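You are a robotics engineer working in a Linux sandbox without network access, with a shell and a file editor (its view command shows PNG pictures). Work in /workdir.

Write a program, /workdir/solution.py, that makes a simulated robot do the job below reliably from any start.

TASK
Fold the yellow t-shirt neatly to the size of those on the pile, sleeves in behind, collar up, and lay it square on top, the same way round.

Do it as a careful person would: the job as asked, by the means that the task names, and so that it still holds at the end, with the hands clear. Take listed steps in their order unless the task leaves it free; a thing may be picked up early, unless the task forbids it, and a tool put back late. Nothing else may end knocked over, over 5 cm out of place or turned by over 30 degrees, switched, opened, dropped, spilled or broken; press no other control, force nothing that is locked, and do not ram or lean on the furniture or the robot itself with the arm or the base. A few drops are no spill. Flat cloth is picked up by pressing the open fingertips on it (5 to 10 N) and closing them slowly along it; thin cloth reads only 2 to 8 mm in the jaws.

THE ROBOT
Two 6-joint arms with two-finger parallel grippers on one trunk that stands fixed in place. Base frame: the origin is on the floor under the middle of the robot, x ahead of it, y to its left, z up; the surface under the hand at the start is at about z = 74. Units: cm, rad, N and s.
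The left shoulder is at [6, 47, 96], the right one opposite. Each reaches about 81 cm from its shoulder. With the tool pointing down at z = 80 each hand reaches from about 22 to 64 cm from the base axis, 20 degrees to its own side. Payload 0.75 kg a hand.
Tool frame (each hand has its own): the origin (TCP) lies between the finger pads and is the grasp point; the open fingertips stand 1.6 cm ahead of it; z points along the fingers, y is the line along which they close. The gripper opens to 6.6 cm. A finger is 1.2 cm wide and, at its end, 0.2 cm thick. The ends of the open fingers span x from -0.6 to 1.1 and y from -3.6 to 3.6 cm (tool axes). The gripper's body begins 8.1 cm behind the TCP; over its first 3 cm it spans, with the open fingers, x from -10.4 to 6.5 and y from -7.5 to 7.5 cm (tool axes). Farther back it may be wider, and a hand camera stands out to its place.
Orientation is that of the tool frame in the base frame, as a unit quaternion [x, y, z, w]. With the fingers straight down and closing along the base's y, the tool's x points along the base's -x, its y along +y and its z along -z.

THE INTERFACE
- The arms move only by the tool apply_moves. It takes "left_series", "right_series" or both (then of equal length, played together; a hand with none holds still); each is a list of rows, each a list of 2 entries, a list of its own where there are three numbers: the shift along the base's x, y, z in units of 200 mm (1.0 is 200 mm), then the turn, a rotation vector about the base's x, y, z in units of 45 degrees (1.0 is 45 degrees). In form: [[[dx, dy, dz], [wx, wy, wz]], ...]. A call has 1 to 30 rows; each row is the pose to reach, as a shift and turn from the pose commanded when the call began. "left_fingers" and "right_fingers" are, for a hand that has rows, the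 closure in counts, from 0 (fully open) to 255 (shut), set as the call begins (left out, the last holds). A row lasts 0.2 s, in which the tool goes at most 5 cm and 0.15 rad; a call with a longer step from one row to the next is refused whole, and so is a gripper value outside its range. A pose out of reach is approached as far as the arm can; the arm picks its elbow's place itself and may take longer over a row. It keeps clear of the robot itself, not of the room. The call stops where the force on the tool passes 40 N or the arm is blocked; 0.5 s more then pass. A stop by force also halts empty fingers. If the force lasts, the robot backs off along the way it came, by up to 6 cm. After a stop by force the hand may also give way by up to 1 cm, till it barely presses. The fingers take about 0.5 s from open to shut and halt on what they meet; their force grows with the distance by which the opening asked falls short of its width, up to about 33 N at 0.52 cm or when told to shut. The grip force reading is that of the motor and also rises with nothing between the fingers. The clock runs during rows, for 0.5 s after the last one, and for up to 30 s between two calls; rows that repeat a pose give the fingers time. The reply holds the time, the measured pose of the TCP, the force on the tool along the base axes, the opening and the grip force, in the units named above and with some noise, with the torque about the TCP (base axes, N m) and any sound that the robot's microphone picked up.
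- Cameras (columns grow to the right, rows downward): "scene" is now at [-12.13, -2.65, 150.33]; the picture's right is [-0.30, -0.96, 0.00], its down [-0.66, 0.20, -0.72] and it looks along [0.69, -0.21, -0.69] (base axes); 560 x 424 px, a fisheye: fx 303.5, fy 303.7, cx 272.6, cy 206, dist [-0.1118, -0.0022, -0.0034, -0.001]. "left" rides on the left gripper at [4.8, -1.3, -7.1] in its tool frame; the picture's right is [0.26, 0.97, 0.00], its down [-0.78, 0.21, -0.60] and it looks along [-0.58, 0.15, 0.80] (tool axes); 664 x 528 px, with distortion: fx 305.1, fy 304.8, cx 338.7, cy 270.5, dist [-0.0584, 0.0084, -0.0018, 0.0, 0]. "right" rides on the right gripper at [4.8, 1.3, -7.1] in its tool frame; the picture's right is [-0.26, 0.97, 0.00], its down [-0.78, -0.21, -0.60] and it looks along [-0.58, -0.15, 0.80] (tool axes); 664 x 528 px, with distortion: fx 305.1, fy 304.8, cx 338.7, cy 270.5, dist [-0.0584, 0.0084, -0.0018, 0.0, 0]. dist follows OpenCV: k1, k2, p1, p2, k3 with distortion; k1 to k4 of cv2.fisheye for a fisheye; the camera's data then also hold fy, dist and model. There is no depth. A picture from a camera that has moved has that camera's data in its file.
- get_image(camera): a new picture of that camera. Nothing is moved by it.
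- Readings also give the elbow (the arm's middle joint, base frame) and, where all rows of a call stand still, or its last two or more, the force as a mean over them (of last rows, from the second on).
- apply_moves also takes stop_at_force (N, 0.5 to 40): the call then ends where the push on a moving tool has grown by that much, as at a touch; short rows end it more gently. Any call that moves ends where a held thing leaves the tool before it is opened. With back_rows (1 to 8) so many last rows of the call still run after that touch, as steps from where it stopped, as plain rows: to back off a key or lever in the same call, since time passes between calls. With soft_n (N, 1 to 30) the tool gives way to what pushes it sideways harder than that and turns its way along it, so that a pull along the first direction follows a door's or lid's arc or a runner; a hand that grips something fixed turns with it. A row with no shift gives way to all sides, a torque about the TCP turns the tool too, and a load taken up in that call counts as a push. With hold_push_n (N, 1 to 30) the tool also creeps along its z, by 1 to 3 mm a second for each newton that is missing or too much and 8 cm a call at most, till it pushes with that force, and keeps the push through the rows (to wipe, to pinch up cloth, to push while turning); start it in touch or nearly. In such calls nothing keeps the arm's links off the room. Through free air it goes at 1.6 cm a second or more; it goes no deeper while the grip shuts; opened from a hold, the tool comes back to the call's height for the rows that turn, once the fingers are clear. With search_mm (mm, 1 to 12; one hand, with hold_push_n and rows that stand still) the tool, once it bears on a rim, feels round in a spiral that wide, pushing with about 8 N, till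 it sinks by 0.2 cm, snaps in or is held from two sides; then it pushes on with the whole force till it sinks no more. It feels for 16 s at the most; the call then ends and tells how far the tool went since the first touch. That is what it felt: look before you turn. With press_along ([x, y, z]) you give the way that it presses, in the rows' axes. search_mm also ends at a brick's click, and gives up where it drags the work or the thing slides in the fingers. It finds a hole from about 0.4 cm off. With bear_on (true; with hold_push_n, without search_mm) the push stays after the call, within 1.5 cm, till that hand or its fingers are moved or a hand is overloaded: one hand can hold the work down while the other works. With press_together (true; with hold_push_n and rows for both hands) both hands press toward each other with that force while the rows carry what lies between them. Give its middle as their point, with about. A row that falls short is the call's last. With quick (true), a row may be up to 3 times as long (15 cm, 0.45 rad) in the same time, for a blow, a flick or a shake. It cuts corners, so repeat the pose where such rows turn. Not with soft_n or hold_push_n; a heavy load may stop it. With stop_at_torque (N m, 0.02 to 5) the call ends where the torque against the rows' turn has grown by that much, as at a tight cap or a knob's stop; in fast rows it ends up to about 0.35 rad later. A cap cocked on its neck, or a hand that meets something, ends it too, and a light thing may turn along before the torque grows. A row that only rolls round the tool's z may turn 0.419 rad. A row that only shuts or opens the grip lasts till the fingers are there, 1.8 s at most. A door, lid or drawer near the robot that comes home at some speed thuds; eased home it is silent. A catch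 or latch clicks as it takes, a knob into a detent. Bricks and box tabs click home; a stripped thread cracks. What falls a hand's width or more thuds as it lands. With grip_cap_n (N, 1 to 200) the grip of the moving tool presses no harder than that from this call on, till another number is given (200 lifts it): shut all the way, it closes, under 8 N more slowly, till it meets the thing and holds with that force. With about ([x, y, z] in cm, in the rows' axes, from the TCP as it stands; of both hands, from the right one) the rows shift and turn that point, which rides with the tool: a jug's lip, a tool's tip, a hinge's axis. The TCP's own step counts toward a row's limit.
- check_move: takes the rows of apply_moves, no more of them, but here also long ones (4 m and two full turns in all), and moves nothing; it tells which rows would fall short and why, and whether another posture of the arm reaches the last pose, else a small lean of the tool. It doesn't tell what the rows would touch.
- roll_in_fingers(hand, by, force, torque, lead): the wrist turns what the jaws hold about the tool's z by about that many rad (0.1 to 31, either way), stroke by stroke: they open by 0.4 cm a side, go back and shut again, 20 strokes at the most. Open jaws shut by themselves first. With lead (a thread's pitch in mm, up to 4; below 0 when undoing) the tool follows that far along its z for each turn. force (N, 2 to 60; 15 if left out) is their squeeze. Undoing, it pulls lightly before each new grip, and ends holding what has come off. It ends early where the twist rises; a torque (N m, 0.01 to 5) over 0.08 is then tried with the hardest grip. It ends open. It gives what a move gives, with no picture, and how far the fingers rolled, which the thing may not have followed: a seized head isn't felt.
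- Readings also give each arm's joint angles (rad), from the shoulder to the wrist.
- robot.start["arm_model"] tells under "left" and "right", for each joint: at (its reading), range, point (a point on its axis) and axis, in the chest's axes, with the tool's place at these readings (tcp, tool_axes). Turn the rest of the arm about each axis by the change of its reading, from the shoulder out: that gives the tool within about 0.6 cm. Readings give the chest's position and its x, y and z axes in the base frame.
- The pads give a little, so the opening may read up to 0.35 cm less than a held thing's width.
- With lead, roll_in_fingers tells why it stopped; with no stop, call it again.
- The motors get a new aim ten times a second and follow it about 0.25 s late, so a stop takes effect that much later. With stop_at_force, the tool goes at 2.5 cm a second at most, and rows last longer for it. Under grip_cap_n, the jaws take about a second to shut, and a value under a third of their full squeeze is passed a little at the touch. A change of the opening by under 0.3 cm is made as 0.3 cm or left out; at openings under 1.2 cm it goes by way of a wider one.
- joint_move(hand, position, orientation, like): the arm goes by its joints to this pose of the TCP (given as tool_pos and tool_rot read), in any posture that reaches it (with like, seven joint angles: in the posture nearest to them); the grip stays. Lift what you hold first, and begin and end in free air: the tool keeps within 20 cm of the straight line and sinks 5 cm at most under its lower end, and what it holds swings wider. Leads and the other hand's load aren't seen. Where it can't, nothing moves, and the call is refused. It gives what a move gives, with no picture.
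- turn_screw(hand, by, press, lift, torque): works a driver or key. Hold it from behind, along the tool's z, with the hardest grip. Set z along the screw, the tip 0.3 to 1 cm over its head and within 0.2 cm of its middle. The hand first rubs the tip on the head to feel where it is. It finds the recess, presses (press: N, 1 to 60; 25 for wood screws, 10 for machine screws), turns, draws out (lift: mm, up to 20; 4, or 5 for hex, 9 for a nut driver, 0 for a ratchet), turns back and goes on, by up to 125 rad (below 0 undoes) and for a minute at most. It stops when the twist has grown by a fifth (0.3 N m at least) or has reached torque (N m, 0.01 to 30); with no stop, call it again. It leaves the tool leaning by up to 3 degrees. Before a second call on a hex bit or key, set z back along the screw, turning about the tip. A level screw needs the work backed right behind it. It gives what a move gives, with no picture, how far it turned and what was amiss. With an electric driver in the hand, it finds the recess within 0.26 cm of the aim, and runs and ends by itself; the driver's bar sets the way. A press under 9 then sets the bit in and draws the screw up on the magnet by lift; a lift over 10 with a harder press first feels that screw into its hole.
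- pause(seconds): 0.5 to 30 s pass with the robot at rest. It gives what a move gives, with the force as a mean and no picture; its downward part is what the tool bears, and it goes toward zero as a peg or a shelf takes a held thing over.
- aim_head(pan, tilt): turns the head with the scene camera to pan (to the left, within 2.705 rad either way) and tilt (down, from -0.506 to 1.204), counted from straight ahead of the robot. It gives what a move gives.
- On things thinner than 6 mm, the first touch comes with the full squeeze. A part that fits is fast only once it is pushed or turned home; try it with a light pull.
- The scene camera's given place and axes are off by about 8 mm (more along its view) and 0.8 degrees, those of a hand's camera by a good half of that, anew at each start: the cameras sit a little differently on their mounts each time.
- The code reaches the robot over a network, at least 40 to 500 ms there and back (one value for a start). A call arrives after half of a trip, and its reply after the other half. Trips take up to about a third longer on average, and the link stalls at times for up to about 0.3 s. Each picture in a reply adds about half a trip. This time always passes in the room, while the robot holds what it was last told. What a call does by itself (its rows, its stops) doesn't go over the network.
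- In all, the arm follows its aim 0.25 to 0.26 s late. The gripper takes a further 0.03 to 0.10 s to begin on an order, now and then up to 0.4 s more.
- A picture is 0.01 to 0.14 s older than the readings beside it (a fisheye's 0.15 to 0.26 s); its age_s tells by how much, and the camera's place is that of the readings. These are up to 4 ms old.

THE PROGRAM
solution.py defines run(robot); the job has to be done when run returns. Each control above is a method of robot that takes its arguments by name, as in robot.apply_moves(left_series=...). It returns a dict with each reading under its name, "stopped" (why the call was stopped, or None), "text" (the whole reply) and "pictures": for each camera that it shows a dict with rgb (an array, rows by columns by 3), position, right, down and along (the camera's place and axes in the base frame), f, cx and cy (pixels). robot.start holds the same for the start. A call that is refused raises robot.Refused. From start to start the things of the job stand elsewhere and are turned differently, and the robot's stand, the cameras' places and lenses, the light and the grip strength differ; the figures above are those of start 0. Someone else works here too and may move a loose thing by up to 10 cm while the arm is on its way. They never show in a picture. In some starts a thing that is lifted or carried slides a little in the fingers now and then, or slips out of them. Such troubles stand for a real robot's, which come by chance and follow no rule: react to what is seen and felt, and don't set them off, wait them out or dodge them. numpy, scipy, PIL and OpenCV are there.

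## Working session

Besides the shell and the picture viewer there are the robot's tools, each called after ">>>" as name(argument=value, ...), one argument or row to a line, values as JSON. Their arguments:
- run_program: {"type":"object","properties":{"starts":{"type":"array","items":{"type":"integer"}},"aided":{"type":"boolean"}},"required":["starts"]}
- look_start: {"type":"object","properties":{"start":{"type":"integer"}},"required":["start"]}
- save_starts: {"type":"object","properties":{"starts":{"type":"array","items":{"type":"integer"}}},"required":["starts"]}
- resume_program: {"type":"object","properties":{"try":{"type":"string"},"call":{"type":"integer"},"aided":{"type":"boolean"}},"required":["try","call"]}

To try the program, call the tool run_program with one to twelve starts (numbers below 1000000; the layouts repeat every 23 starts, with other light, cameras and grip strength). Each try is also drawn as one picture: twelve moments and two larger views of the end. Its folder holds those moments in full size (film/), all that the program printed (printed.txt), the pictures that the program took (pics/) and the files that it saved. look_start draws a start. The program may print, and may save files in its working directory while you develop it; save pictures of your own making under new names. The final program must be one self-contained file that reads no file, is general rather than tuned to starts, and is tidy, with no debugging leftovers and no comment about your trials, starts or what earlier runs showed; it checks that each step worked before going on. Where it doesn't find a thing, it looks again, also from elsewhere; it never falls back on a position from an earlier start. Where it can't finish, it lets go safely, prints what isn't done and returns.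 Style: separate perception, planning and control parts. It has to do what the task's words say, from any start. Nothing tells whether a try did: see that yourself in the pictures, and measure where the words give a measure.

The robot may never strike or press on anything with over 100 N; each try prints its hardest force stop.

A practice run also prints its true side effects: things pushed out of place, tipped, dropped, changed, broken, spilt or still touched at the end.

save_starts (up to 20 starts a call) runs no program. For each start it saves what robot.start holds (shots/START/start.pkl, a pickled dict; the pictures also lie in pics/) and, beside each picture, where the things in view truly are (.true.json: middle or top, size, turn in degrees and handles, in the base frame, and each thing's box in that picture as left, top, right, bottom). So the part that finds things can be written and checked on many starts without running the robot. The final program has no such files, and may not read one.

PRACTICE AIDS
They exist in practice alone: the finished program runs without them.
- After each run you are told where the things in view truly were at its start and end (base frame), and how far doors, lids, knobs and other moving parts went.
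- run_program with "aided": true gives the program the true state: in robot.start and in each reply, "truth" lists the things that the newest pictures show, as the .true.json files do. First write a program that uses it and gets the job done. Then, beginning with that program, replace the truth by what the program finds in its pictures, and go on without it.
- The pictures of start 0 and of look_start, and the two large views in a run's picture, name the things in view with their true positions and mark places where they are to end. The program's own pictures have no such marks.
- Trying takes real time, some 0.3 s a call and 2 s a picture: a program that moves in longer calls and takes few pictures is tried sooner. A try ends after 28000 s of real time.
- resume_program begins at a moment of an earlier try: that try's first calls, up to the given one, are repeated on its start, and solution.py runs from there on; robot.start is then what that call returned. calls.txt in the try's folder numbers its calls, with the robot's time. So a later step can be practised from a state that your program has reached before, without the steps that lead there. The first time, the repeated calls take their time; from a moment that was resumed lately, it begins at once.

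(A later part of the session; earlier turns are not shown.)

```bash
cd /workdir; cat src/c_plan.py src/d_control.py
```

```text
# ---------------------------------------------------------------- planning

HEM_BITE = 3.3
PUSH_LEAN = 0
MOUNT_EDGE, MOUNT_TOP = 17.4, 83.3      # the plate that carries the arms


def tour_for_calibration():
    """Pairs of poses that show the shut fingers' ends, from nearly upright to nearly level."""
    stops = (((40, 20, 98), (0, -30)), ((35, 25, 83), (-30, -5)), ((52, 25, 83), (-10, -15)), ((40, 12, 85), (0, -65)))
    return [{h: Pose(np.multiply(p, (1, s, 1)), -90 * s, np.multiply(lean, (1, s))) for h, s in SIDE.items()} for p, lean in stops]


def parked(yaws):
    return {h: Pose([38, SIDE[h] * 40, 102], yaws[h]) for h in HANDS}


def mount_clearance(pose):
    """How far the gripper's body keeps from the arms' plate."""
    back, side = unit(pose.yaw), unit(pose.yaw + 90)
    corners = pose.p - 9.7 * pose.along + np.array([xyz(a * back + b * side, 0) for a, b in ((2, 7.5), (2, -7.5), (-3, 7.5), (-3, -7.5), (-6.5, 0))])
    corners[:, 2] += (corners[:, :2] - pose.p[:2] + 9.7 * pose.along[:2]) @ pose.along[:2]
    return np.maximum(corners[:, 0] - MOUNT_EDGE, corners[:, 2] - MOUNT_TOP - 1).min()


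def fits_by_mount(arm, pose):
    return mount_clearance(pose) > 0.2 and mount_clearance(arm.as_read(pose)) > 0.4


def grip_pose(arm, xy, yaw, lean=0.0, z=TABLE):
    """The pose in reach that is nearest to this yaw and lean, and to having both fingertips level."""
    changes = sorted(itertools.product(range(-15, 16, 5), range(-70, 71, 2), range(-16, 17, 2)), key=lambda c: 1.5 * abs(c[0]) + abs(c[1]) + 2.5 * abs(c[2]))
    for turn, more, tilt in changes:
        pose = Pose(xyz(xy, z), yaw + turn, Frame((0, 0), yaw + turn).at(lean + more, tilt))
        if abs(lean + more) <= 50 and arm.stretch(pose) <= arm.EASY_STRETCH and fits_by_mount(arm, pose):
            return pose
    raise Trouble(f'the {arm.name} hand cannot reach the cloth')


class Fold:
    """A pinch with both hands, and the way along which they then carry the cloth.

    grips: where to pinch. further: each hand's shift for another try. outward: the way to slide off at the end.
    heading: which way the collar points afterwards. way(grips): pairs of poses and the length of a row.
    """
    opening, force = 5.2, 8.5
    thickness = 0.29        # read in the jaws when all layers are caught


class DrawOut(Fold):
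    """Draws a hem that lies too near the arms' plate out to where it can be pinched."""
    opening, thickness, HEM_AT = 4.5, 0.17, 24.6

    def __init__(self, arms, shirt, hem):
        self.grips = {h: grip_pose(arms[h], shirt.at(11 - LENGTH, SIDE[h] * 11.5), shirt.heading - SIDE[h] * 90) for h in HANDS}
        self.further, self.outward, self.heading = both(shirt.u), both(0.3 * shirt.u), shirt.heading
        self.pull = {h: max(0.0, self.HEM_AT - hem[h][0] - 1) * shirt.u for h in HANDS}

    def way(self, grips):
        return [({h: grips[h].moved(share * self.pull[h], 1.2) for h in HANDS}, 1.5) for share in (0.2, 1)]


class TurnOver(Fold):
    """Lifts the shirt by its hem and lays it down on its back, collar to the near left."""
    opening, force, thickness = 3.0, 6, 0.17
    BITE, ASIDE = 1.4, 13
    FIRST, LAST = Frame((28.3, 26), -47), Frame((53.5, -3.8), -50)

    def __init__(self, arms, shirt, hem, pile):
        self.hem = Frame((hem['left'] + hem['right']) / 2, shirt.heading).moved(self.BITE)
        self.grips = {h: grip_pose(arms[h], hem[h] + self.BITE * shirt.u, shirt.heading - SIDE[h] * 90) for h in HANDS}
        clear = np.array([0, max(0.0, pile.at(*outline_of(FOLDED).T)[:, 1].max() + 13 - self.LAST.origin[1])])
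        self.first, self.last = (Frame(frame.origin + clear, frame.heading) for frame in (self.FIRST, self.LAST))
        self.further, self.outward, self.heading = both(0.4 * shirt.u), both(self.last.u), self.last.heading + 180

    def way(self, grips):
        hem, first, last, drop = self.hem, self.first, self.last, LENGTH - 1.5 - self.BITE

        def hands(frame, z, lean=0):
            return {h: Pose(xyz(frame.at(0, SIDE[h] * (self.ASIDE + 0.2)), TABLE + z), frame.heading - SIDE[h] * 90, lean * frame.u) for h in HANDS}

        def laying(short):
            share = short / np.linalg.norm(last.origin - first.origin)
            return Frame(last.origin + (first.origin - last.origin) * share, last.heading + (first.heading - last.heading) * share)

        return [(hands(hem.moved(3), 4), 2.5), (hands(hem.moved(8), 20, 10), 3.5),
                (hands(first.moved(4), drop + 3, 15), 3.5), (hands(first, drop + 3, 15), 2),
                (hands(first.moved(2), drop - 0.5, 10), 2), (hands(laying(drop / 2 + 2), drop / 2), 2.5),
                (hands(laying(5.5), 3.5), 2.5), (hands(last, 1.8), 2)]


def crease_points(collar, hem, side):
    """Where the left hand (by the collar) and the right one (by the hem's corner) pinch the crease of a side."""
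    return {'left': collar.at(-4.7, side * CREASE_AT_COLLAR), 'right': hem.at(HEM_BITE, side * (CREASE_AT_HEM - HALF_WIDTH))}


class FirstSide(Fold):
    """Hangs the shirt from its left crease, swings it round and lays it down, collar away, on its side and sleeve."""
    TAUT = 0.4

    def __init__(self, arms, collar, hem):
        points = crease_points(collar, hem, 1)
        along = bearing(points['left'] - points['right']) % 360
        self.grips = {'left': grip_pose(arms['left'], points['left'], along - 180, 8), 'right': grip_pose(arms['right'], points['right'], along)}
        self.further, self.outward, self.heading = {'left': -0.6 * unit(along), 'right': 0.7 * unit(along)}, both(unit(107)), 15

    def way(self, grips):
        line = grips['left'].p[:2] - grips['right'].p[:2]
        crease, span = Frame(grips['left'].p[:2], bearing(line) % 360), np.linalg.norm(line) + self.TAUT
        drop = CREASE_AT_COLLAR + PATTERN[:, 1].max() + 0.2

        def hands(collar_end, heading, z, left_lean=(0, 0), right_lean=(0, 0)):
            axes = Frame(collar_end, heading)
            return {'left': Pose(xyz(axes.origin, TABLE + z), heading - 180, axes.at(*left_lean) - axes.origin),
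                    'right': Pose(xyz(axes.at(-span), TABLE + z), heading, axes.at(*right_lean) - axes.origin)}

        return [({h: grips[h].moved(-0.5 * crease.v, 3) for h in HANDS}, 2.2), (hands(crease.at(0, -7), crease.heading, 17, (-10, 0)), 3),
                (hands((36, 19.5), 125, drop, (-8, 0)), 3), (hands((44, 12), 90, drop), 3), (hands((53, 0), 45, drop, right_lean=(5, 0)), 3),
                (hands((57, -7), 21, drop - 1, right_lean=(8, 0)), 2), (hands((57, -4.5), 20, drop - 4.5, right_lean=(8, 0)), 2),
                (hands((57, 7), 19, 15.5, right_lean=(5, 0)), 2.2), (hands((57, 19.5), 18, 3, right_lean=(3, 12)), 2.2),
                (hands((56.5, 23.5), 17, 1.2, right_lean=(3, 20)), 1.6)]


class SecondSide(Fold):
    """Lifts the right crease across the shirt, which draws the side and sleeve in, and lays it back over them."""
    LIFT = {'left': 13.5, 'right': 9}

    def __init__(self, arms, collar, hem):
        points = crease_points(collar, hem, -1)
        self.grips = {'left': grip_pose(arms['left'], points['left'], collar.heading),
                      'right': grip_pose(arms['right'], points['right'], collar.heading + 180, -6)}
        self.further, self.outward, self.heading = {'left': -0.6 * collar.u, 'right': 0.7 * collar.u}, both(-collar.v), collar.heading

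    def way(self, grips):
        inward, lift = -self.outward['left'], self.LIFT
        return [({h: grips[h].moved(z=2) for h in HANDS}, 2.2),
                ({h: grips[h].moved((lift[h] + 0.3) * inward, lift[h] + 0.5) for h in HANDS}, 2.2),
                ({h: grips[h].moved((lift[h] / 2 - 0.7) * inward, lift[h] / 2) for h in HANDS}, 1.8),
                ({h: grips[h].moved(0.3 * inward, 0.8) for h in HANDS}, 1.8)]


class OntoPile(Fold):
    """Hangs the strip in half and lays it on the pile from the collar's end."""
    opening, thickness = 5.5, 0.45
    ASIDE, LEAN = 5.0, 35
    LAST = FOLDED[0, 0] + 2.7       # the hands' last and first place along the pile
    FIRST = LAST + HALF_FOLD - 0.5

    def __init__(self, arms, strip, width, pile):
        self.middle, self.pile, aside = strip.moved(-HALF_FOLD), pile, np.clip(width / 2 - 2.5, 4, self.ASIDE)
        self.grips = {h: grip_pose(arms[h], self.middle.at(0, SIDE[h] * aside), strip.heading - SIDE[h] * 90, self.LEAN, TABLE + 0.3) for h in HANDS}
        self.further, self.outward, self.heading = {h: -0.2 * SIDE[h] * strip.v for h in HANDS}, both(-pile.u), pile.heading

    def way(self, grips):
        aside = {h: self.middle.local(grips[h].p[:2])[1] + 0.1 * SIDE[h] for h in HANDS}
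        first, free = self.pile.moved(self.FIRST), PILE_HEIGHT + HALF_FOLD + 1.4

        def hands(frame, z):
            return {h: Pose(xyz(frame.at(0, aside[h]), grips[h].p[2] + z), frame.heading - SIDE[h] * 90, -SIDE[h] * self.LEAN * frame.v) for h in HANDS}

        return [(hands(self.middle, 2.5), 2), (hands(self.middle, free - PILE_HEIGHT), 2.5), (hands(first.moved(0, 14), free), 2.5),
                (hands(first, free), 2), (hands(first.moved(-1), free - 4), 1.5),
                (hands(first.moved(-9.5), PILE_HEIGHT + 9), 1.8), (hands(self.pile.moved(self.LAST), PILE_HEIGHT + 1.8), 1.8)]

    @classmethod
    def misplacement(cls, arms, pile):
        """How far a pile lies beyond the left hand's reach, too near the arms' plate or the strip, or turned too far."""
        return np.array([np.linalg.norm(pile.at(cls.FIRST, cls.ASIDE) - arms['left'].shoulder[:2]) - 75.5,
                         MOUNT_EDGE + 4.9 - pile.at(cls.LAST - 2.5, np.array([-cls.ASIDE, cls.ASIDE]))[:, 0].min(),
                         pile.at(*outline_of(FOLDED).T)[:, 1].max() + 5.5, (abs(wrap(pile.heading - 5)) - 25) / 4])


class Push:
    """A slide of the pile by two fingertips at the foot of one side: its way, in degrees from the collar's, and the arc."""
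    EFFORT = {90: 0.4, -90: 0.4, 0: 0.8, 180: 1.2}
    LEAN, HEIGHT, GYRATION, RUN_UP = 0, TABLE + 0.7, 10.0, 2.0
    MOST = np.array([40, 7, 2.0])

    def __init__(self, pile, way, side, length, drift, bend):
        self.pile, self.way, self.length, self.drift, self.bend = pile, way, length, drift, bend
        self.depth, self.twist = side
        self.aside = -(np.radians(bend) * self.GYRATION ** 2 + 9 * np.sin(np.radians(drift))) / np.cos(np.radians(drift))

    def pile_after(self, travel):
        turn = self.bend * travel
        return Frame(self.pile.origin + travel * unit(self.pile.heading + self.way + self.drift + turn / 2), self.pile.heading + turn)

    def hand(self, travel, lean=LEAN):
        """The hand's pose when the pile has gone this far; below zero it has not met the pile yet."""
        ahead = self.pile_after(max(travel, 0)).moved(turn=self.way)
        return Pose(xyz(ahead.at(min(travel, 0) - self.depth, np.clip(self.aside, -4.5, 4.5)), self.HEIGHT), ahead.heading + self.twist, lean * ahead.u)

    def strain(self, arm, lean=LEAN):
        """By how much the push asks more than the fingers, the arm or the room give."""
        excess = [abs(self.aside) - 7]
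        for pose in (self.hand(-self.RUN_UP, lean), self.hand(self.length, lean)):
            excess += [(arm.stretch(pose) - arm.LONGEST_STRETCH) / 11, 1.5 - mount_clearance(pose), (abs(arm.roll(pose)) - 155) / 5]
        return np.maximum(excess, 0)

    def stroke(self, arm, travel):
        return [self.hand(part, PUSH_LEAN) for part in (-self.RUN_UP, *np.linspace(0, travel, 2 + int(travel / 5)))]


def plan_push(arm, pile, misplacement, sides):
    """The first of the one or two pushes that most easily bring the pile's misplacement well under zero."""
    def pushes(x, ways):
        chain = []
        for way, arc in zip(ways, np.reshape(x, (-1, 3)) * Push.MOST):
            chain.append(Push(chain[-1].pile_after(chain[-1].length) if chain else pile, way, sides[way], *arc))
        return chain

    def shortfall(chain):
        return np.maximum(misplacement(chain[-1].pile_after(chain[-1].length)) + 1.2, 0)

    def misfit(x, ways):
        chain = pushes(x, ways)
        return np.r_[shortfall(chain), 0.35 * x, 2 * np.concatenate([push.strain(arm) for push in chain])]

    best = (np.inf, None)
    for count in (1, 2):
        straight = [np.ravel([(length, 0, 0) for length in lengths]) for lengths in itertools.product(np.linspace(0.03, 0.9, 9), repeat=count)]
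        for ways in itertools.permutations(Push.EFFORT, count):
            effort = sum(Push.EFFORT[way] for way in ways)
            if effort >= best[0]:
                continue
            start = min(straight, key=lambda x: np.linalg.norm(shortfall(pushes(x, ways))))
            fit = optimize.least_squares(misfit, start, args=(ways,), bounds=([0, -1, -1] * count, 1), x_scale=[0.1, 1, 1] * count, ftol=0.01, max_nfev=15)
            first = pushes(fit.x, ways)[0]
            if fit.cost + effort < best[0] and first.length > 0.5 and first.strain(arm).max() < 0.5:
                best = (fit.cost + effort, first)
    return best[1]


# ---------------------------------------------------------------- control

class Arm:
    """An arm's kinematics, its readings and what it was last told."""
    EASY_STRETCH, LONGEST_STRETCH = 57.5, 58.8
    FRICTION_LAG = np.radians([0.2, 1.0, 0.45, 0.3, 0.2, 0.15])

    def __init__(self, name, start):
        model, chest = start['arm_model'][name], np.array(start['chest position'])
        self.name = name
        self.joints = [i for i, axis in enumerate(model['axis']) if np.linalg.norm(axis) > 0.5]
        self.zero = np.array(model['at'])[self.joints]
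        self.points = np.array(model['point'])[self.joints] + chest
        self.axes = np.array(model['axis'])[self.joints]
        self.axes /= np.linalg.norm(self.axes, axis=1)[:, None]
        self.tcp, self.tool_axes = np.array(model['tcp']) + chest, Rot.from_matrix(np.array(model['tool_axes']).T).as_matrix()
        self.shoulder, self.hand_length = self.points[1], np.linalg.norm(self.tcp - self.points[4])
        self.offsets, self.lag = np.zeros(6), np.zeros(6)
        self.read(start)
        self.settle(self.pose)

    def read(self, reply):
        self.reply = reply
        angles = np.array(reply[self.name + '_joint angles'])[self.joints]
        tool = np.array(reply[self.name + '_tool_pos']), Rot.from_quat(reply[self.name + '_tool_rot'])
        self.pose = self.unwound(Pose.of_tool(*self.shifted(*tool, angles, self.offsets)))
        self.angles, self.width = angles + self.offsets, reply[self.name + '_gripper_width']

    def calibrate(self, offsets):
        """From now on take the joints to stand this far from their readings."""
        self.offsets = offsets
        self.read(self.reply)
        self.settle(self.pose)

    def wrist(self, pose):
        return pose.tcp - self.hand_length * pose.along - self.shoulder

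    def stretch(self, pose):
        return np.linalg.norm(self.wrist(pose))

    def roll(self, pose):
        return wrap(pose.yaw - bearing(self.wrist(pose)))

    def unwound(self, pose):
        """The pose with its yaw counted so that the wrist passes none of its stops on the way to another."""
        return Pose(pose.p, bearing(self.wrist(pose)) + self.roll(pose), pose.lean)

    def within_reach(self, pose):
        """The pose, leant away from the shoulder as far as the arm's length asks."""
        straight = Pose(pose.p, pose.yaw, Pose.lean_towards(pose.p - self.shoulder))

        def excess(share):
            return self.stretch(pose.toward(straight, share)) - self.LONGEST_STRETCH

        if excess(0) <= 0:
            return pose
        return straight if excess(1) >= 0 else pose.toward(straight, optimize.brentq(excess, 0, 1, xtol=0.003))

    def forward(self, angles):
        """The TCP, the tool's rotation and their Jacobian."""
        turned, shift, points, axes = np.eye(3), np.zeros(3), [], []
        for turn, axis, point in zip(Rot.from_rotvec(self.axes * (angles - self.zero)[:, None]).as_matrix(), self.axes, self.points):
            points.append(turned @ point + shift)
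            axes.append(turned @ axis)
            shift, turned = shift + turned @ (point - turn @ point), turned @ turn
        tcp, axes = turned @ self.tcp + shift, np.array(axes)
        return tcp, Rot.from_matrix(turned @ self.tool_axes), np.vstack([np.cross(axes, tcp - np.array(points)).T, axes.T])

    def inverse(self, pose, angles):
        weight, wanted = np.array([1, 1, 1, 20, 20, 20.]), pose.rotation
        for _ in range(20):
            tcp, rotation, jacobian = self.forward(angles)
            error = np.r_[pose.tcp - tcp, (wanted * rotation.inv()).as_rotvec()] * weight
            if np.abs(error).max() < 0.01:
                break
            jacobian = jacobian * weight[:, None]
            step = np.linalg.solve(jacobian.T @ jacobian + 0.3 * np.eye(6), jacobian.T @ error)
            angles = angles + step * min(1, 0.4 / np.abs(step).max())
        return angles

    def shifted(self, tcp, rotation, angles, change):
        """Where the tool gets by this change of the joints."""
        (p0, r0, _), (p1, r1, _) = self.forward(angles), self.forward(angles + change)
        return tcp + p1 - p0, r1 * r0.inv() * rotation

    def tip_shifts(self, pose):
        """The fingertips' shift for a radian of each joint."""
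        jacobian = self.forward(self.inverse(pose, self.angles))[2]
        return jacobian[:3] + np.cross(jacobian[3:].T, TIP * pose.along).T

    def as_read(self, pose):
        return Pose.of_tool(*self.shifted(pose.tcp, pose.rotation, self.inverse(pose, self.angles), -self.offsets))

    def led(self, pose, angles):
        """The command under which the joints' offsets and friction leave the tool at the pose."""
        return self.shifted(pose.tcp, pose.rotation, angles, self.lag - self.offsets)

    def commands(self, path, pressing):
        angles, commands = self.inverse(self.goal, self.angles), [self.command]
        for pose in path:
            before, angles = angles, self.inverse(pose, angles)
            if not pressing:
                change = angles - before
                self.lag = self.lag + (self.FRICTION_LAG * np.sign(change) - self.lag) * np.clip(np.abs(change) / np.radians(0.5), 0, 1)
            commands.append(self.led(pose, angles))
        return commands

    def settle(self, goal, pressing=False, stopped=False):
        """Take up where a call has left the arm, so that the next one makes up for its sag."""
        self.goal = goal
        if stopped:
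            self.goal, self.lag = self.pose, np.zeros(6)
        elif pressing:
            sink = np.linalg.lstsq(self.forward(self.angles)[2], [0, 0, -0.5, 0, 0, 0], rcond=None)[0]
            self.lag = sink + self.FRICTION_LAG * np.clip(sink / np.radians(0.2), -1, 1)
            self.goal = Pose(self.pose.p, goal.yaw, goal.lean)
        self.command = self.led(self.pose, self.angles)


TRACE = []


class Hands:
    """Moves and grips of both arms."""
    HELD = 0.17
    TRAVEL_HEIGHT, PUSH_HEIGHT = 85, 0.85

    def __init__(self, robot):
        self.robot = robot
        self.arms = {h: Arm(h, robot.start) for h in HANDS}

    @staticmethod
    def pressing(force):
        return dict(hold_push_n=force, press_along=[0, 0, -1])

    def goals(self, hands=HANDS):
        return {h: self.arms[h].goal for h in hands}

    def play(self, paths, opening=None, **options):
        """Follow equally long paths, a row for each pose. Returns why that was cut short, or None."""
        pressing = 'hold_push_n' in options
        paths = {h: [self.arms[h].within_reach(pose) for pose in path] for h, path in paths.items()}
        commands = [self.arms[h].commands(path, pressing) for h, path in paths.items()]
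        rows = []
        for before, after in zip(zip(*commands), list(zip(*commands))[1:]):
            steps = [(b[0] - a[0], (b[1] * a[1].inv()).as_rotvec()) for a, b in zip(before, after)]
            parts = 1 + int(max(max(np.linalg.norm(shift) / 4.95, np.linalg.norm(turn) / 0.148) for shift, turn in steps))
            rows += [[(p + shift * i / parts, Rot.from_rotvec(turn * i / parts) * r) for (p, r), (shift, turn) in zip(before, steps)]
                     for i in range(1, parts + 1)]
        if opening is not None:
            options.update({h + '_fingers': int(round(255 * (1 - opening / OPEN))) for h in paths})
        stopped = None
        while rows and not stopped:
            count = self.rows_in_call(rows, [self.arms[h].command[1] for h in paths])
            for h, series in zip(paths, zip(*rows[:count])):
                p0, r0 = self.arms[h].command
                options[h + '_series'] = [[((p - p0) / 20).tolist(), ((r * r0.inv()).as_rotvec() / (np.pi / 4)).tolist()] for p, r in series]
                self.arms[h].command = series[-1]
            reply, rows = self.robot.apply_moves(**options), rows[count:]
            stopped = reply['stopped'] or next((f'{key}: {value}' for key, value in reply.items() if 'approached as far' in key), None)
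        for h, arm in self.arms.items():
            arm.read(reply)
            if h in paths:
                arm.settle(paths[h][-1], pressing, stopped)
        return stopped

    @staticmethod
    def rows_in_call(rows, rotations):
        """As many as a call takes, short of half a turn."""
        for count, row in enumerate(rows[:30]):
            if any((r * r0.inv()).magnitude() > 2.9 for (_, r), r0 in zip(row, rotations)):
                return count
        return 30

    def follow(self, way, **options):
        """Go in straight lines by the way's poses, each with the length of a row; the hands arrive together."""
        now = self.goals(way[0][0])
        paths = {h: [] for h in now}
        for poses, stride in way:
            poses = {h: self.arms[h].unwound(pose) for h, pose in poses.items()}
            count = 1 + int(max(max(np.linalg.norm(poses[h].tcp - now[h].tcp) / stride,
                                    np.hypot(poses[h].yaw - now[h].yaw, np.linalg.norm(poses[h].lean - now[h].lean)) / 7.7) for h in now))
            for h in now:
                paths[h] += [now[h].toward(poses[h], i / count) for i in range(1, count + 1)]
            now = poses
        return self.play(paths, **options)

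    def stay(self, hands, rows, **options):
        return self.play({h: [self.arms[h].goal] * rows for h in hands}, **options)

    def near(self, poses, distance):
        return all(np.linalg.norm(self.arms[h].pose.p - pose.p) < distance for h, pose in poses.items())

    def thinner_than(self, thickness):
        """The hands that hold less cloth than this."""
        return [h for h, arm in self.arms.items() if arm.width < thickness]

    def travel(self, poses, opening=None, then=()):
        """Go to the poses over whatever lies on the table; hands that are in each other's way go one at a time."""
        way = [{h: pose.at(max(pose.p[2], self.TRAVEL_HEIGHT)) for h, pose in stage.items()} for stage in (self.goals(poses), poses)]
        stopped = self.follow([(stage, 4.5) for stage in way] + list(then or [(poses, 4.5)]), opening=opening)
        if stopped and len(poses) > 1 and not then:
            for h in (*poses, *poses):
                if not self.near({h: poses[h]}, 4):
                    stopped = self.travel({h: poses[h]})
        return stopped

    def hover(self, grips, opening):
        """Bring the open fingertips to just over the cloth; tells whether they got there."""
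        near = {h: pose.moved(z=0.6 + 0.6 * np.linalg.norm(pose.along[:2])) for h, pose in grips.items()}
        self.travel(grips, opening, [({h: pose.moved(z=3.3) for h, pose in near.items()}, 4.5), (near, 2.2)])
        return self.near(near, 2)

    def spread(self, hands, opening):
        """Open the fingers along the cloth, which flattens what they had gathered, and lift them off it."""
        self.stay(hands, 3, opening=opening, grip_cap_n=200, **self.pressing(3))
        self.follow([({h: pose.moved(z=1.8) for h, pose in self.goals(hands).items()}, 1.5)])

    def pinch(self, grips, force):
        """Press on the cloth and shut the fingers along it. Returns the grips at the height where that was."""
        self.play({h: [pose.at(self.arms[h].goal.p[2])] * 5 for h, pose in grips.items()}, **self.pressing(force))
        if self.stay(grips, 6, opening=0, grip_cap_n=30, **self.pressing(force)):
            self.stay(grips, 5, opening=0)
        return {h: pose.at(self.arms[h].pose.p[2]) for h, pose in grips.items()}

    def pick_up(self, fold):
        """Pinch the cloth and try the hold; a hand that misses a layer tries again a little further on.

        Returns the rest of the fold's way, or None with the hands open and off the cloth.
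        """
        grips, trying = dict(fold.grips), HANDS
        for wanted in (fold.thickness, fold.thickness, self.HELD, self.HELD):
            grips.update(self.pinch({h: grips[h] for h in trying}, fold.force))
            trying = self.thinner_than(wanted)
            if not trying:
                way = fold.way(grips)
                self.follow(way[:1])
                trying = self.thinner_than(0.85 * wanted)
                if not trying:
                    return way[1:]
                self.follow([({h: pose.moved(z=0.4) for h, pose in grips.items()}, 1.5)])
            self.spread(trying, fold.opening + 0.4)
            grips.update({h: grips[h].moved(fold.further[h]) for h in trying})
            self.follow([({h: grips[h].moved(z=z) for h in trying}, 1.2) for z in (1.8, 0.6)])
        self.spread(HANDS, fold.opening)
        return None

    def carry(self, way):
        """Take the cloth along the way, one stretch to a call, so that the arms' sag is made up for as it changes."""
        for poses, stride in way:
            stopped = self.follow([(poses, stride)])
            if self.thinner_than(0.7 * self.HELD):
                raise Trouble('the shirt slipped out of a hand')
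            if stopped and not self.near(poses, 4):
                raise Trouble(f'the shirt could not be carried on ({stopped})')

    def release(self, outward):
        """Open a little and slide off the fold, each hand its way."""
        self.stay(HANDS, 1, opening=2.8)
        self.follow([({h: pose.moved(far * outward[h], z) for h, pose in self.goals().items()}, stride) for far, z, stride in ((2.5, 0, 2.2), (3.5, 7, 4))])

    def shove(self, arm, stroke):
        """Feel for the table where the stroke begins, follow it just above, and draw back. Returns where the fingers got to."""
        start = stroke[0]
        self.travel({arm.name: start}, OPEN, [({arm.name: start.moved(-unit(start.yaw), 5)}, 4.5), ({arm.name: start}, 2)])
        self.stay([arm.name], 5, **self.pressing(2))
        level = np.clip(arm.pose.p[2], TABLE - 0.5, TABLE + 0.6) + self.PUSH_HEIGHT
        for k, pose in enumerate(stroke):
            if self.PUSH_HEIGHT == 0:
                if k and self.follow([({arm.name: pose.at(arm.goal.p[2])}, 1.3)], **self.pressing(1.5)):
                    break
            elif self.follow([({arm.name: pose.at(level)}, 1.3)]):
                break
            TRACE.append((round(level, 1), round(arm.pose.p[2], 1), arm.reply[arm.name + '_ft_force']))
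        reached = arm.pose
        self.follow([({arm.name: arm.goal.moved(-far * unit(arm.goal.yaw), z)}, 2.5) for far, z in ((1.5, 0.5), (2.5, 8))])
        return reached
```

```bash
cd /workdir; cat src/e_job.py; cat dev/tail.py; cat dev/mk2.py; cat dev/watch.py; ls dev; ls runs | tail -30
```

```text
# ---------------------------------------------------------------- the job

class Job:
    PUSHER = 'right'

    def __init__(self, robot):
        self.robot, self.hands = robot, Hands(robot)
        self.arms = self.hands.arms
        self.correction = np.zeros(6)
        self.pile, self.pile_outline, self.pile_level = None, outline_of(FOLDED), TABLE + 3.3

    def camera(self):
        return Camera(self.robot.get_image(camera='scene')['pictures']['scene'], self.correction)

    def look(self, left_yaw, right_yaw):
        """The camera's picture with both hands out of the way, turned as they are needed next."""
        self.hands.travel(parked({'left': left_yaw, 'right': right_yaw}), 5)
        return self.camera()

    def see_pile(self, camera):
        self.pile = find_pile(TopView(camera, self.pile_level), self.pile_outline, self.pile)
        return self.pile

    def calibrate(self):
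        """Find how the head's camera sits and how far the joints are off, from where it shows the fingertips."""
        self.robot.aim_head(pan=0.0, tilt=0.9)
        upright = {h: arm.tip_shifts(Pose([40, SIDE[h] * 20, 82], 0)) for h, arm in self.arms.items()}
        sightings = []
        for poses in tour_for_calibration():
            self.hands.follow([(poses, 4.5), (poses, 4.5)], opening=0)
            camera = self.camera()
            for h, arm in self.arms.items():
                pixel = find_fingertip(camera, arm.pose)
                if pixel is not None:
                    sightings.append((h, camera.picture, arm.pose.p + arm.pose.rotation.apply([0.3, 0, -0.2]), arm.tip_shifts(arm.pose), pixel))
        if len(sightings) < 5:
            raise Trouble('the camera does not show the fingertips')
        self.correction, offsets = fit_calibration(sightings, upright)
        for h, arm in self.arms.items():
            arm.calibrate(offsets[h])

    def fold(self, yaws, plan):
        """Look, pinch where the plan says unless something has moved meanwhile, try the hold, carry and let go."""
        for _ in range(4):
            camera = self.look(*yaws)
            view = TopView(camera)
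            fold = plan(camera, view)
            if not self.hands.hover(fold.grips, fold.opening) or TopView(self.camera()).new_cloth(view) > 15:
                continue
            way = self.hands.pick_up(fold)
            if way:
                self.hands.carry(way)
                self.hands.release(fold.outward)
                return fold
        raise Trouble('the cloth could not be pinched up')

    def turn_over(self):
        def plan(camera, view):
            shirt = find_shirt(view, range(-180, 180, 6))
            inside = HALF_WIDTH - TurnOver.ASIDE
            hem = {h: find_hem_corner(view, shirt, SIDE[h], inside, LENGTH).at(0, -SIDE[h] * inside) for h in HANDS}
            if min(point[0] for point in hem.values()) < DrawOut.HEM_AT - 0.6:
                return DrawOut(self.arms, shirt, hem)
            return TurnOver(self.arms, shirt, hem, self.see_pile(camera))

        for _ in range(4):
            fold = self.fold((-90, 90), plan)
            if isinstance(fold, TurnOver):
                return fold.heading
        raise Trouble('the hem could not be drawn into reach')

    def fold_first_side(self, heading):
        def plan(_, view):
            shirt = find_shirt(view, heading + np.arange(-30, 31, 6), (), FACE_UP_LENGTH)
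            return FirstSide(self.arms, find_collar(view, shirt), find_hem_corner(view, shirt, 1, HALF_WIDTH - CREASE_AT_HEM, FACE_UP_LENGTH))

        return self.fold((heading - 180, heading), plan).heading

    def fold_second_side(self, heading):
        def plan(_, view):
            shirt = find_shirt(view, heading + np.arange(-30, 31, 6), (1,), FACE_UP_LENGTH)
            return SecondSide(self.arms, shirt, find_hem_corner(view, shirt, -1, HALF_WIDTH - CREASE_AT_HEM, FACE_UP_LENGTH))

        return self.fold((heading, heading + 150), plan).heading

    def lay_on_pile(self, heading):
        def plan(camera, _):
            return OntoPile(self.arms, *find_strip(TopView(camera, TABLE + 1), heading + np.arange(-30, 31, 6)), self.see_pile(camera))

        self.fold((heading, heading), plan)

    def slide_pile(self, misplacement):
        """Push the pile, a stretch at a time, till it is misplaced no more. How the fingers sat on a side in one push serves the next."""
        arm, sides = self.arms[self.PUSHER], {0: (10.2, 0), 90: (9.1, 0), 180: (9.8, 0), -90: (8.9, 0)}
        for count in range(8):
            if misplacement(self.pile).max() < 0.3 * max(0, count - 2):
                break
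            push = plan_push(arm, self.pile, misplacement, sides)
            if push is None:
                break
            travel, before = push.length if push.length < 14 else min(18, 0.65 * push.length), self.pile
            fingers = self.hands.shove(arm, push.stroke(arm, travel))
            self.pile = push.pile_after(travel)
            ahead = self.see_pile(self.look(self.arms['left'].goal.yaw, arm.goal.yaw)).moved(turn=push.way)
            if np.linalg.norm(ahead.origin - before.origin) > 1.5:
                sides[push.way] = (np.clip(-ahead.local(fingers.p[:2])[0], 8.5, 11.5), np.clip(wrap(fingers.yaw - ahead.heading), -10, 10))
            else:
                sides[push.way] = (push.depth - 0.8, push.twist)

    def do(self):
        self.calibrate()
        heading = self.fold_second_side(self.fold_first_side(self.turn_over()))
        home = self.see_pile(self.look(heading, self.pile.heading + 90))
        self.slide_pile(lambda pile: OntoPile.misplacement(self.arms, pile))
        self.lay_on_pile(heading)
        self.pile_level += 0.7
        self.pile_outline = outline_about(TopView(self.look(heading, self.pile.heading - 90), self.pile_level), self.pile)
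        self.slide_pile(lambda pile: np.abs(home.offset(pile)) / [1, 1, 4] - 1.9)


def run(robot):
    try:
        Job(robot).do()
    except Trouble as trouble:
        print('Not done:', trouble)


# ================= development only
import traceback
np.set_printoptions(precision=1, suppress=True, linewidth=200)
STATE = {'clock': 0, 'truth': None, 'pic': -1, 'calls': 0}
def log(*a):
    with open('log.txt', 'a') as f: print(f"[{STATE['clock']:.0f} c{STATE['calls']}]", *a, file=f)

class Proxy:
    def __init__(self, robot): self._r = robot; self.start = robot.start; self.Refused = robot.Refused
    def __getattr__(self, name):
        f = getattr(self._r, name)
        def call(**kw):
            r = f(**kw); STATE['calls'] += 1; STATE['clock'] = r.get('clock', STATE['clock'])
            if name == 'get_image' and r.get('truth'): STATE['truth'] = r['truth']
            return r
        return call

def true_things():
    t = STATE['truth'] or []
    shirt = [x for x in t if x['name'] == 'yellow t-shirt']
    slabs = sorted([x for x in t if x['name'] != 'yellow t-shirt' and 'shirt' in x['name']], key=lambda x: -x['centre'][2])
    return (shirt[0] if shirt else None), slabs

def fs(f): return f'({f.origin[0]:.1f},{f.origin[1]:.1f},{f.heading:.0f})'
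def wrapf(owner, name, after):
    f = owner[name] if isinstance(owner, dict) else getattr(owner, name)
    def g(*a, **k):
        r = f(*a, **k); after(r, *a, **k); return r
    if isinstance(owner, dict): owner[name] = g
    else: setattr(owner, name, g)

def state(hands):
    return ' | '.join(f"{h[0]} {a.pose.p} e{a.pose.p - a.goal.p} y{a.pose.yaw:.0f} l{np.hypot(*a.pose.lean):.0f} w{a.width}" for h, a in hands.arms.items())
def on_shirt(r, *a, **k):
    s, _ = true_things()
    log('shirt', fs(r), 'share %.2f' % STATE['share'], *(['neck err', r.moved(-0.7).local(s['neck'][:2]), 'top', s['top_z'], 'hem', r.local(np.array(s['own_corners'])[:2, :2]).ravel()] if s else []))
def on_pile(r, *a, **k):
    _, slabs = true_things()
    log('pile', fs(r), *[f"true {r.offset(Frame(s['centre'][:2], s['yaw'] + 90))}" for s in slabs])
G = globals()
wrapf(G, 'find_shirt', on_shirt); wrapf(G, 'find_pile', on_pile)
def on_collar(r, *a):
    s, _ = true_things(); log('collar', fs(r), *(['neck err', r.moved(-0.7).local(s['neck'][:2])] if s else []))
wrapf(G, 'find_collar', on_collar); wrapf(G, 'find_strip', lambda r, *a: (on_collar(r[0]), log('width', round(r[1], 1))))
wrapf(G, 'find_hem_corner', lambda r, v, shirt, *a: log('corner', shirt.local(r.origin)))
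wrapf(Hands, 'spread', lambda r, self, hands, *a: log('spread', hands))
wrapf(Hands, 'pick_up', lambda r, self, fold: log('picked', type(fold).__name__, bool(r), *[a.width for a in self.arms.values()]))
wrapf(TopView, 'fit', lambda r, *a: STATE.update(share=r[1]))
wrapf(Hands, 'shove', lambda r, self, arm, stroke: (log('shoved', r.p, round(r.yaw), 'aim', stroke[-1].p, *[f'{a}>{b} {np.array(f).round()}' for a, b, f in TRACE]), TRACE.clear()))
wrapf(G, 'plan_push', lambda p, *a: log('push', p and f'way {p.way} len {p.length:.1f} drift {p.drift:.0f} turn {p.bend * p.length:.0f} aside {p.aside:.1f} lean {np.hypot(*p.stroke(a[0], 1)[0].lean):.0f} side {np.array(a[-1][p.way])}'))
wrapf(Hands, 'play', lambda r, self, *a, **k: r and log('STOP', r.replace('out of reach, approached as far as the arm can', '')[:150], state(self)))
wrapf(Hands, 'pinch', lambda r, self, *a: log('pinch', state(self)))
wrapf(Hands, 'carry', lambda r, self, *a: log('laid', state(self)))
wrapf(TopView, 'new_cloth', lambda r, *a: r > 2 and log('new cloth', r))


def onplane(cam, uv, z):
    p = cam.picture; K = np.array([[p['f'], 0, p['cx']], [0, p['fy'], p['cy']], [0, 0, 1]])
    n = cv2.fisheye.undistortPoints(np.asarray(uv, float).reshape(-1, 1, 2), K, np.array(p['dist'], float)).reshape(-1, 2)
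    d = np.c_[n, np.ones(len(n))] @ cam.axes
    return cam.place + d * ((z - cam.place[2]) / d[:, 2:])

def truth_correction(pic, t):
    cam0 = Camera(pic); v = TopView(cam0); sp = np.array([.8, .8, .8, .014, .014, .014])
    c = np.array(t['own_corners'])[:, :2]; tf = Frame((c[0] + c[1]) / 2, bearing(c[1] - c[0]) - 90).moved(LENGTH)
    o = outline_of(PATTERN); o = o[v.sample(v.hidden, tf.at(*o.T)) < 0.5]; o = o[tf.at(*o.T)[:, 0] > 25]
    P = np.c_[tf.at(*o.T), np.full(len(o), 74.55)]
    res = lambda x: np.r_[v.sample(v.depth, onplane(cam0, Camera(pic, x * sp).pixel(P), v.z)[:, :2]) / 0.8, x]
    x = np.zeros(6)
    for f in (3, 0.7): x = least_squares(res, x, 0.05, loss='soft_l1', f_scale=f).x
    return x * sp

def on_calibrated(r, job):
    if USE_TRUTH:
        pic = job.look(-90, 90).picture; s, _ = true_things()
        if s:
            x = truth_correction(pic, s); P = np.array([[30, 10, 74.5], [55, 10, 74.5], [37, -17, 74.5], [45, -45, 74.5]])
            d = onplane(Camera(pic, job.correction), Camera(pic, x).pixel(P), 74.5) - P
            log('calibration error', d[:, :2].ravel(), 'raw', (onplane(Camera(pic), Camera(pic, x).pixel(P), 74.5) - P)[:, :2].ravel())
            np.save('corr_true.npy', x)
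            
    np.save('corr.npy', job.correction)
wrapf(Job, 'calibrate', on_calibrated)
wrapf(G, 'fit_calibration', lambda r, s, u: log('calibrated', len(s), r[0] * [1, 1, 1, 57, 57, 57], *[np.degrees(o) for o in r[1].values()]))
def on_outline(r, view, frame):
    s, slabs = true_things(); log('outline', r.min(0), r.max(0))
    if s:
        top = Frame(slabs[0]['centre'][:2], slabs[0]['yaw'] + 90)
        log('packet neck', top.local(s['neck'][:2]), 'centre', top.local(s['centre'][:2]), 'corners', top.local(np.array(s['corners'])[:, :2]).ravel(), 'hem', top.local(np.array(s['own_corners'])[:2, :2]).ravel(), 'top', s['top_z'], 'pile moved', frame.offset(top))
wrapf(G, 'outline_about', on_outline)

def close_up(job):
    hands, p = job.hands, job.pile
    hands.travel({'right': Pose(xyz(p.at(1), 101), p.heading, -20 * p.u)}, OPEN)
    pic = job.robot.get_image(camera='right')['pictures']['right']; arm = hands.arms['right']; r = arm.reply
    import pickle
    pickle.dump(dict(pic=pic, read=(r['right_tool_pos'], r['right_tool_rot']), true=(arm.pose.tcp, arm.pose.rotation.as_quat()), things=true_things(), pile=(*p.origin, p.heading)), open('close.pkl', 'wb'))

def run(robot):
    pan = robot.start['head pan, tilt']
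    v = min(KEYS, key=lambda e: abs(e[0] - pan[0]) + abs(e[1] - pan[1]))[2]
    G.update(variant(v)); log('variant', v, variant(v))
    job = Job(Proxy(robot))
    try:
        job.do(); job.see_pile(job.look(-60, job.arms['right'].goal.yaw))
        s, slabs = true_things()
        if s:
            top = Frame(slabs[0]['centre'][:2], slabs[0]['yaw'] + 90)
            log('END neck', top.local(s['neck'][:2]), 'centre', top.local(s['centre'][:2]), 'corners', top.local(np.array(s['corners'])[:, :2]).ravel(), 'top', s['top_z'])
        close_up(job)
    except Exception:
        log('Traceback', traceback.format_exc()[-200:] if 'Trouble' in traceback.format_exc() else traceback.format_exc()[-700:])
"""mk2.py variant.py start... : builds solution.py from src + development tail"""
import sys, pickle, glob
tab=[(*pickle.load(open(f'/workdir/shots/{s}/start.pkl','rb'))['head pan, tilt'],i) for i,s in enumerate(sys.argv[2:])]
src=''.join(open(f).read() for f in sorted(glob.glob('/workdir/src/[a-e]_*.py')))
open('/workdir/solution.py','w').write(src+open('/workdir/dev/tail.py').read()+f'\nKEYS={tab}\n'+open(sys.argv[1]).read())
print(len({t[:2] for t in tab}),'distinct keys')
WATCH = {'on': False, 'cams': ('scene',)}
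def watch(hands, tag):
    if not WATCH['on']: return
    for c in WATCH['cams'][::-1]: hands.robot.get_image(camera=c)
    s, _ = true_things(); l, r = hands.arms['left'].pose.p, hands.arms['right'].pose.p
    if not s: return log('watch', tag, 'no truth')
    f = Frame((l + r)[:2] / 2, bearing(l - r) - 90); z = (l + r)[2] / 2
    loc = lambda p: np.r_[f.local(p[:2]), p[2] - z]
    log('watch', tag, fs(f), 'dz %.1f span %.1f' % (l[2] - r[2], np.linalg.norm(l - r)), 'w', *[a.width for a in hands.arms.values()], 'neck', loc(s['neck']), 'hem', *[loc(p) for p in s['own_corners'][:2]], 'sleeve', *[loc(p) for p in s['own_corners'][2:]])
wrapf(Hands, 'hover', lambda r, self, *a: watch(self, 'hover'))
wrapf(Hands, 'pinch', lambda r, self, *a: watch(self, 'pinched'))
wrapf(Hands, 'pick_up', lambda r, self, *a: watch(self, 'lifted'))
plain_carry = Hands.carry
def carry(self, way):
    if not WATCH['on']: return plain_carry(self, way)
    for k, part in enumerate((way[:1], way[1:3], way[3:4], way[4:])):
        plain_carry(self, part); watch(self, ('hanging', 'over', 'touch', 'down')[k])
Hands.carry = carry
plain_lay = Job.lay_on_pile
def lay_on_pile(self, heading):
    WATCH['on'] = True; plain_lay(self, heading); WATCH['on'] = False
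Job.lay_on_pile = lay_on_pile
an3.py
an3b.py
an7.py
an8.py
calib.pkl
cam.py
cmp.py
corr019.pkl
ctl.py
cu.py
cu2.py
dr.py
dry.py
e1.py
e2.py
e3.py
e4.py
e5.py
e6.py
e7.py
e8.py
e9.py
edge.py
ft.py
ft2.py
g1.py
head8.py
kin.py
lay.py
lib0.py
lib1.py
mk.py
mk2.py
mkx.py
mont.py
om.py
ops.py
p1.py
pu.py
pw.py
pw2.py
st.py
sv.py
t1.py
t2.py
t3.py
t4.py
t5.py
t6.py
tail.py
v1.py
v2.py
v3.py
v4.py
v5.py
v6.py
v7.py
v8.py
v9.py
vt.py
w1.py
w10.py
w2.py
w3.py
w4.py
w5.py
w6.py
w7.py
w8.py
w9.py
watch.py
x1.py
x2.py
x3.py
z1.py
z2.py
z3.py
z4.py
029_start1
030_start1
031_start1
032_start0
032_start10
032_start12
032_start13
032_start15
032_start17
032_start2
032_start20
032_start21
032_start3
032_start5
032_start9
033_start0
034_start11
034_start15
034_start16
034_start17
034_start18
034_start20
034_start21
034_start22
034_start4
034_start7
034_start8
034_start9
035_start0
036_start0
```

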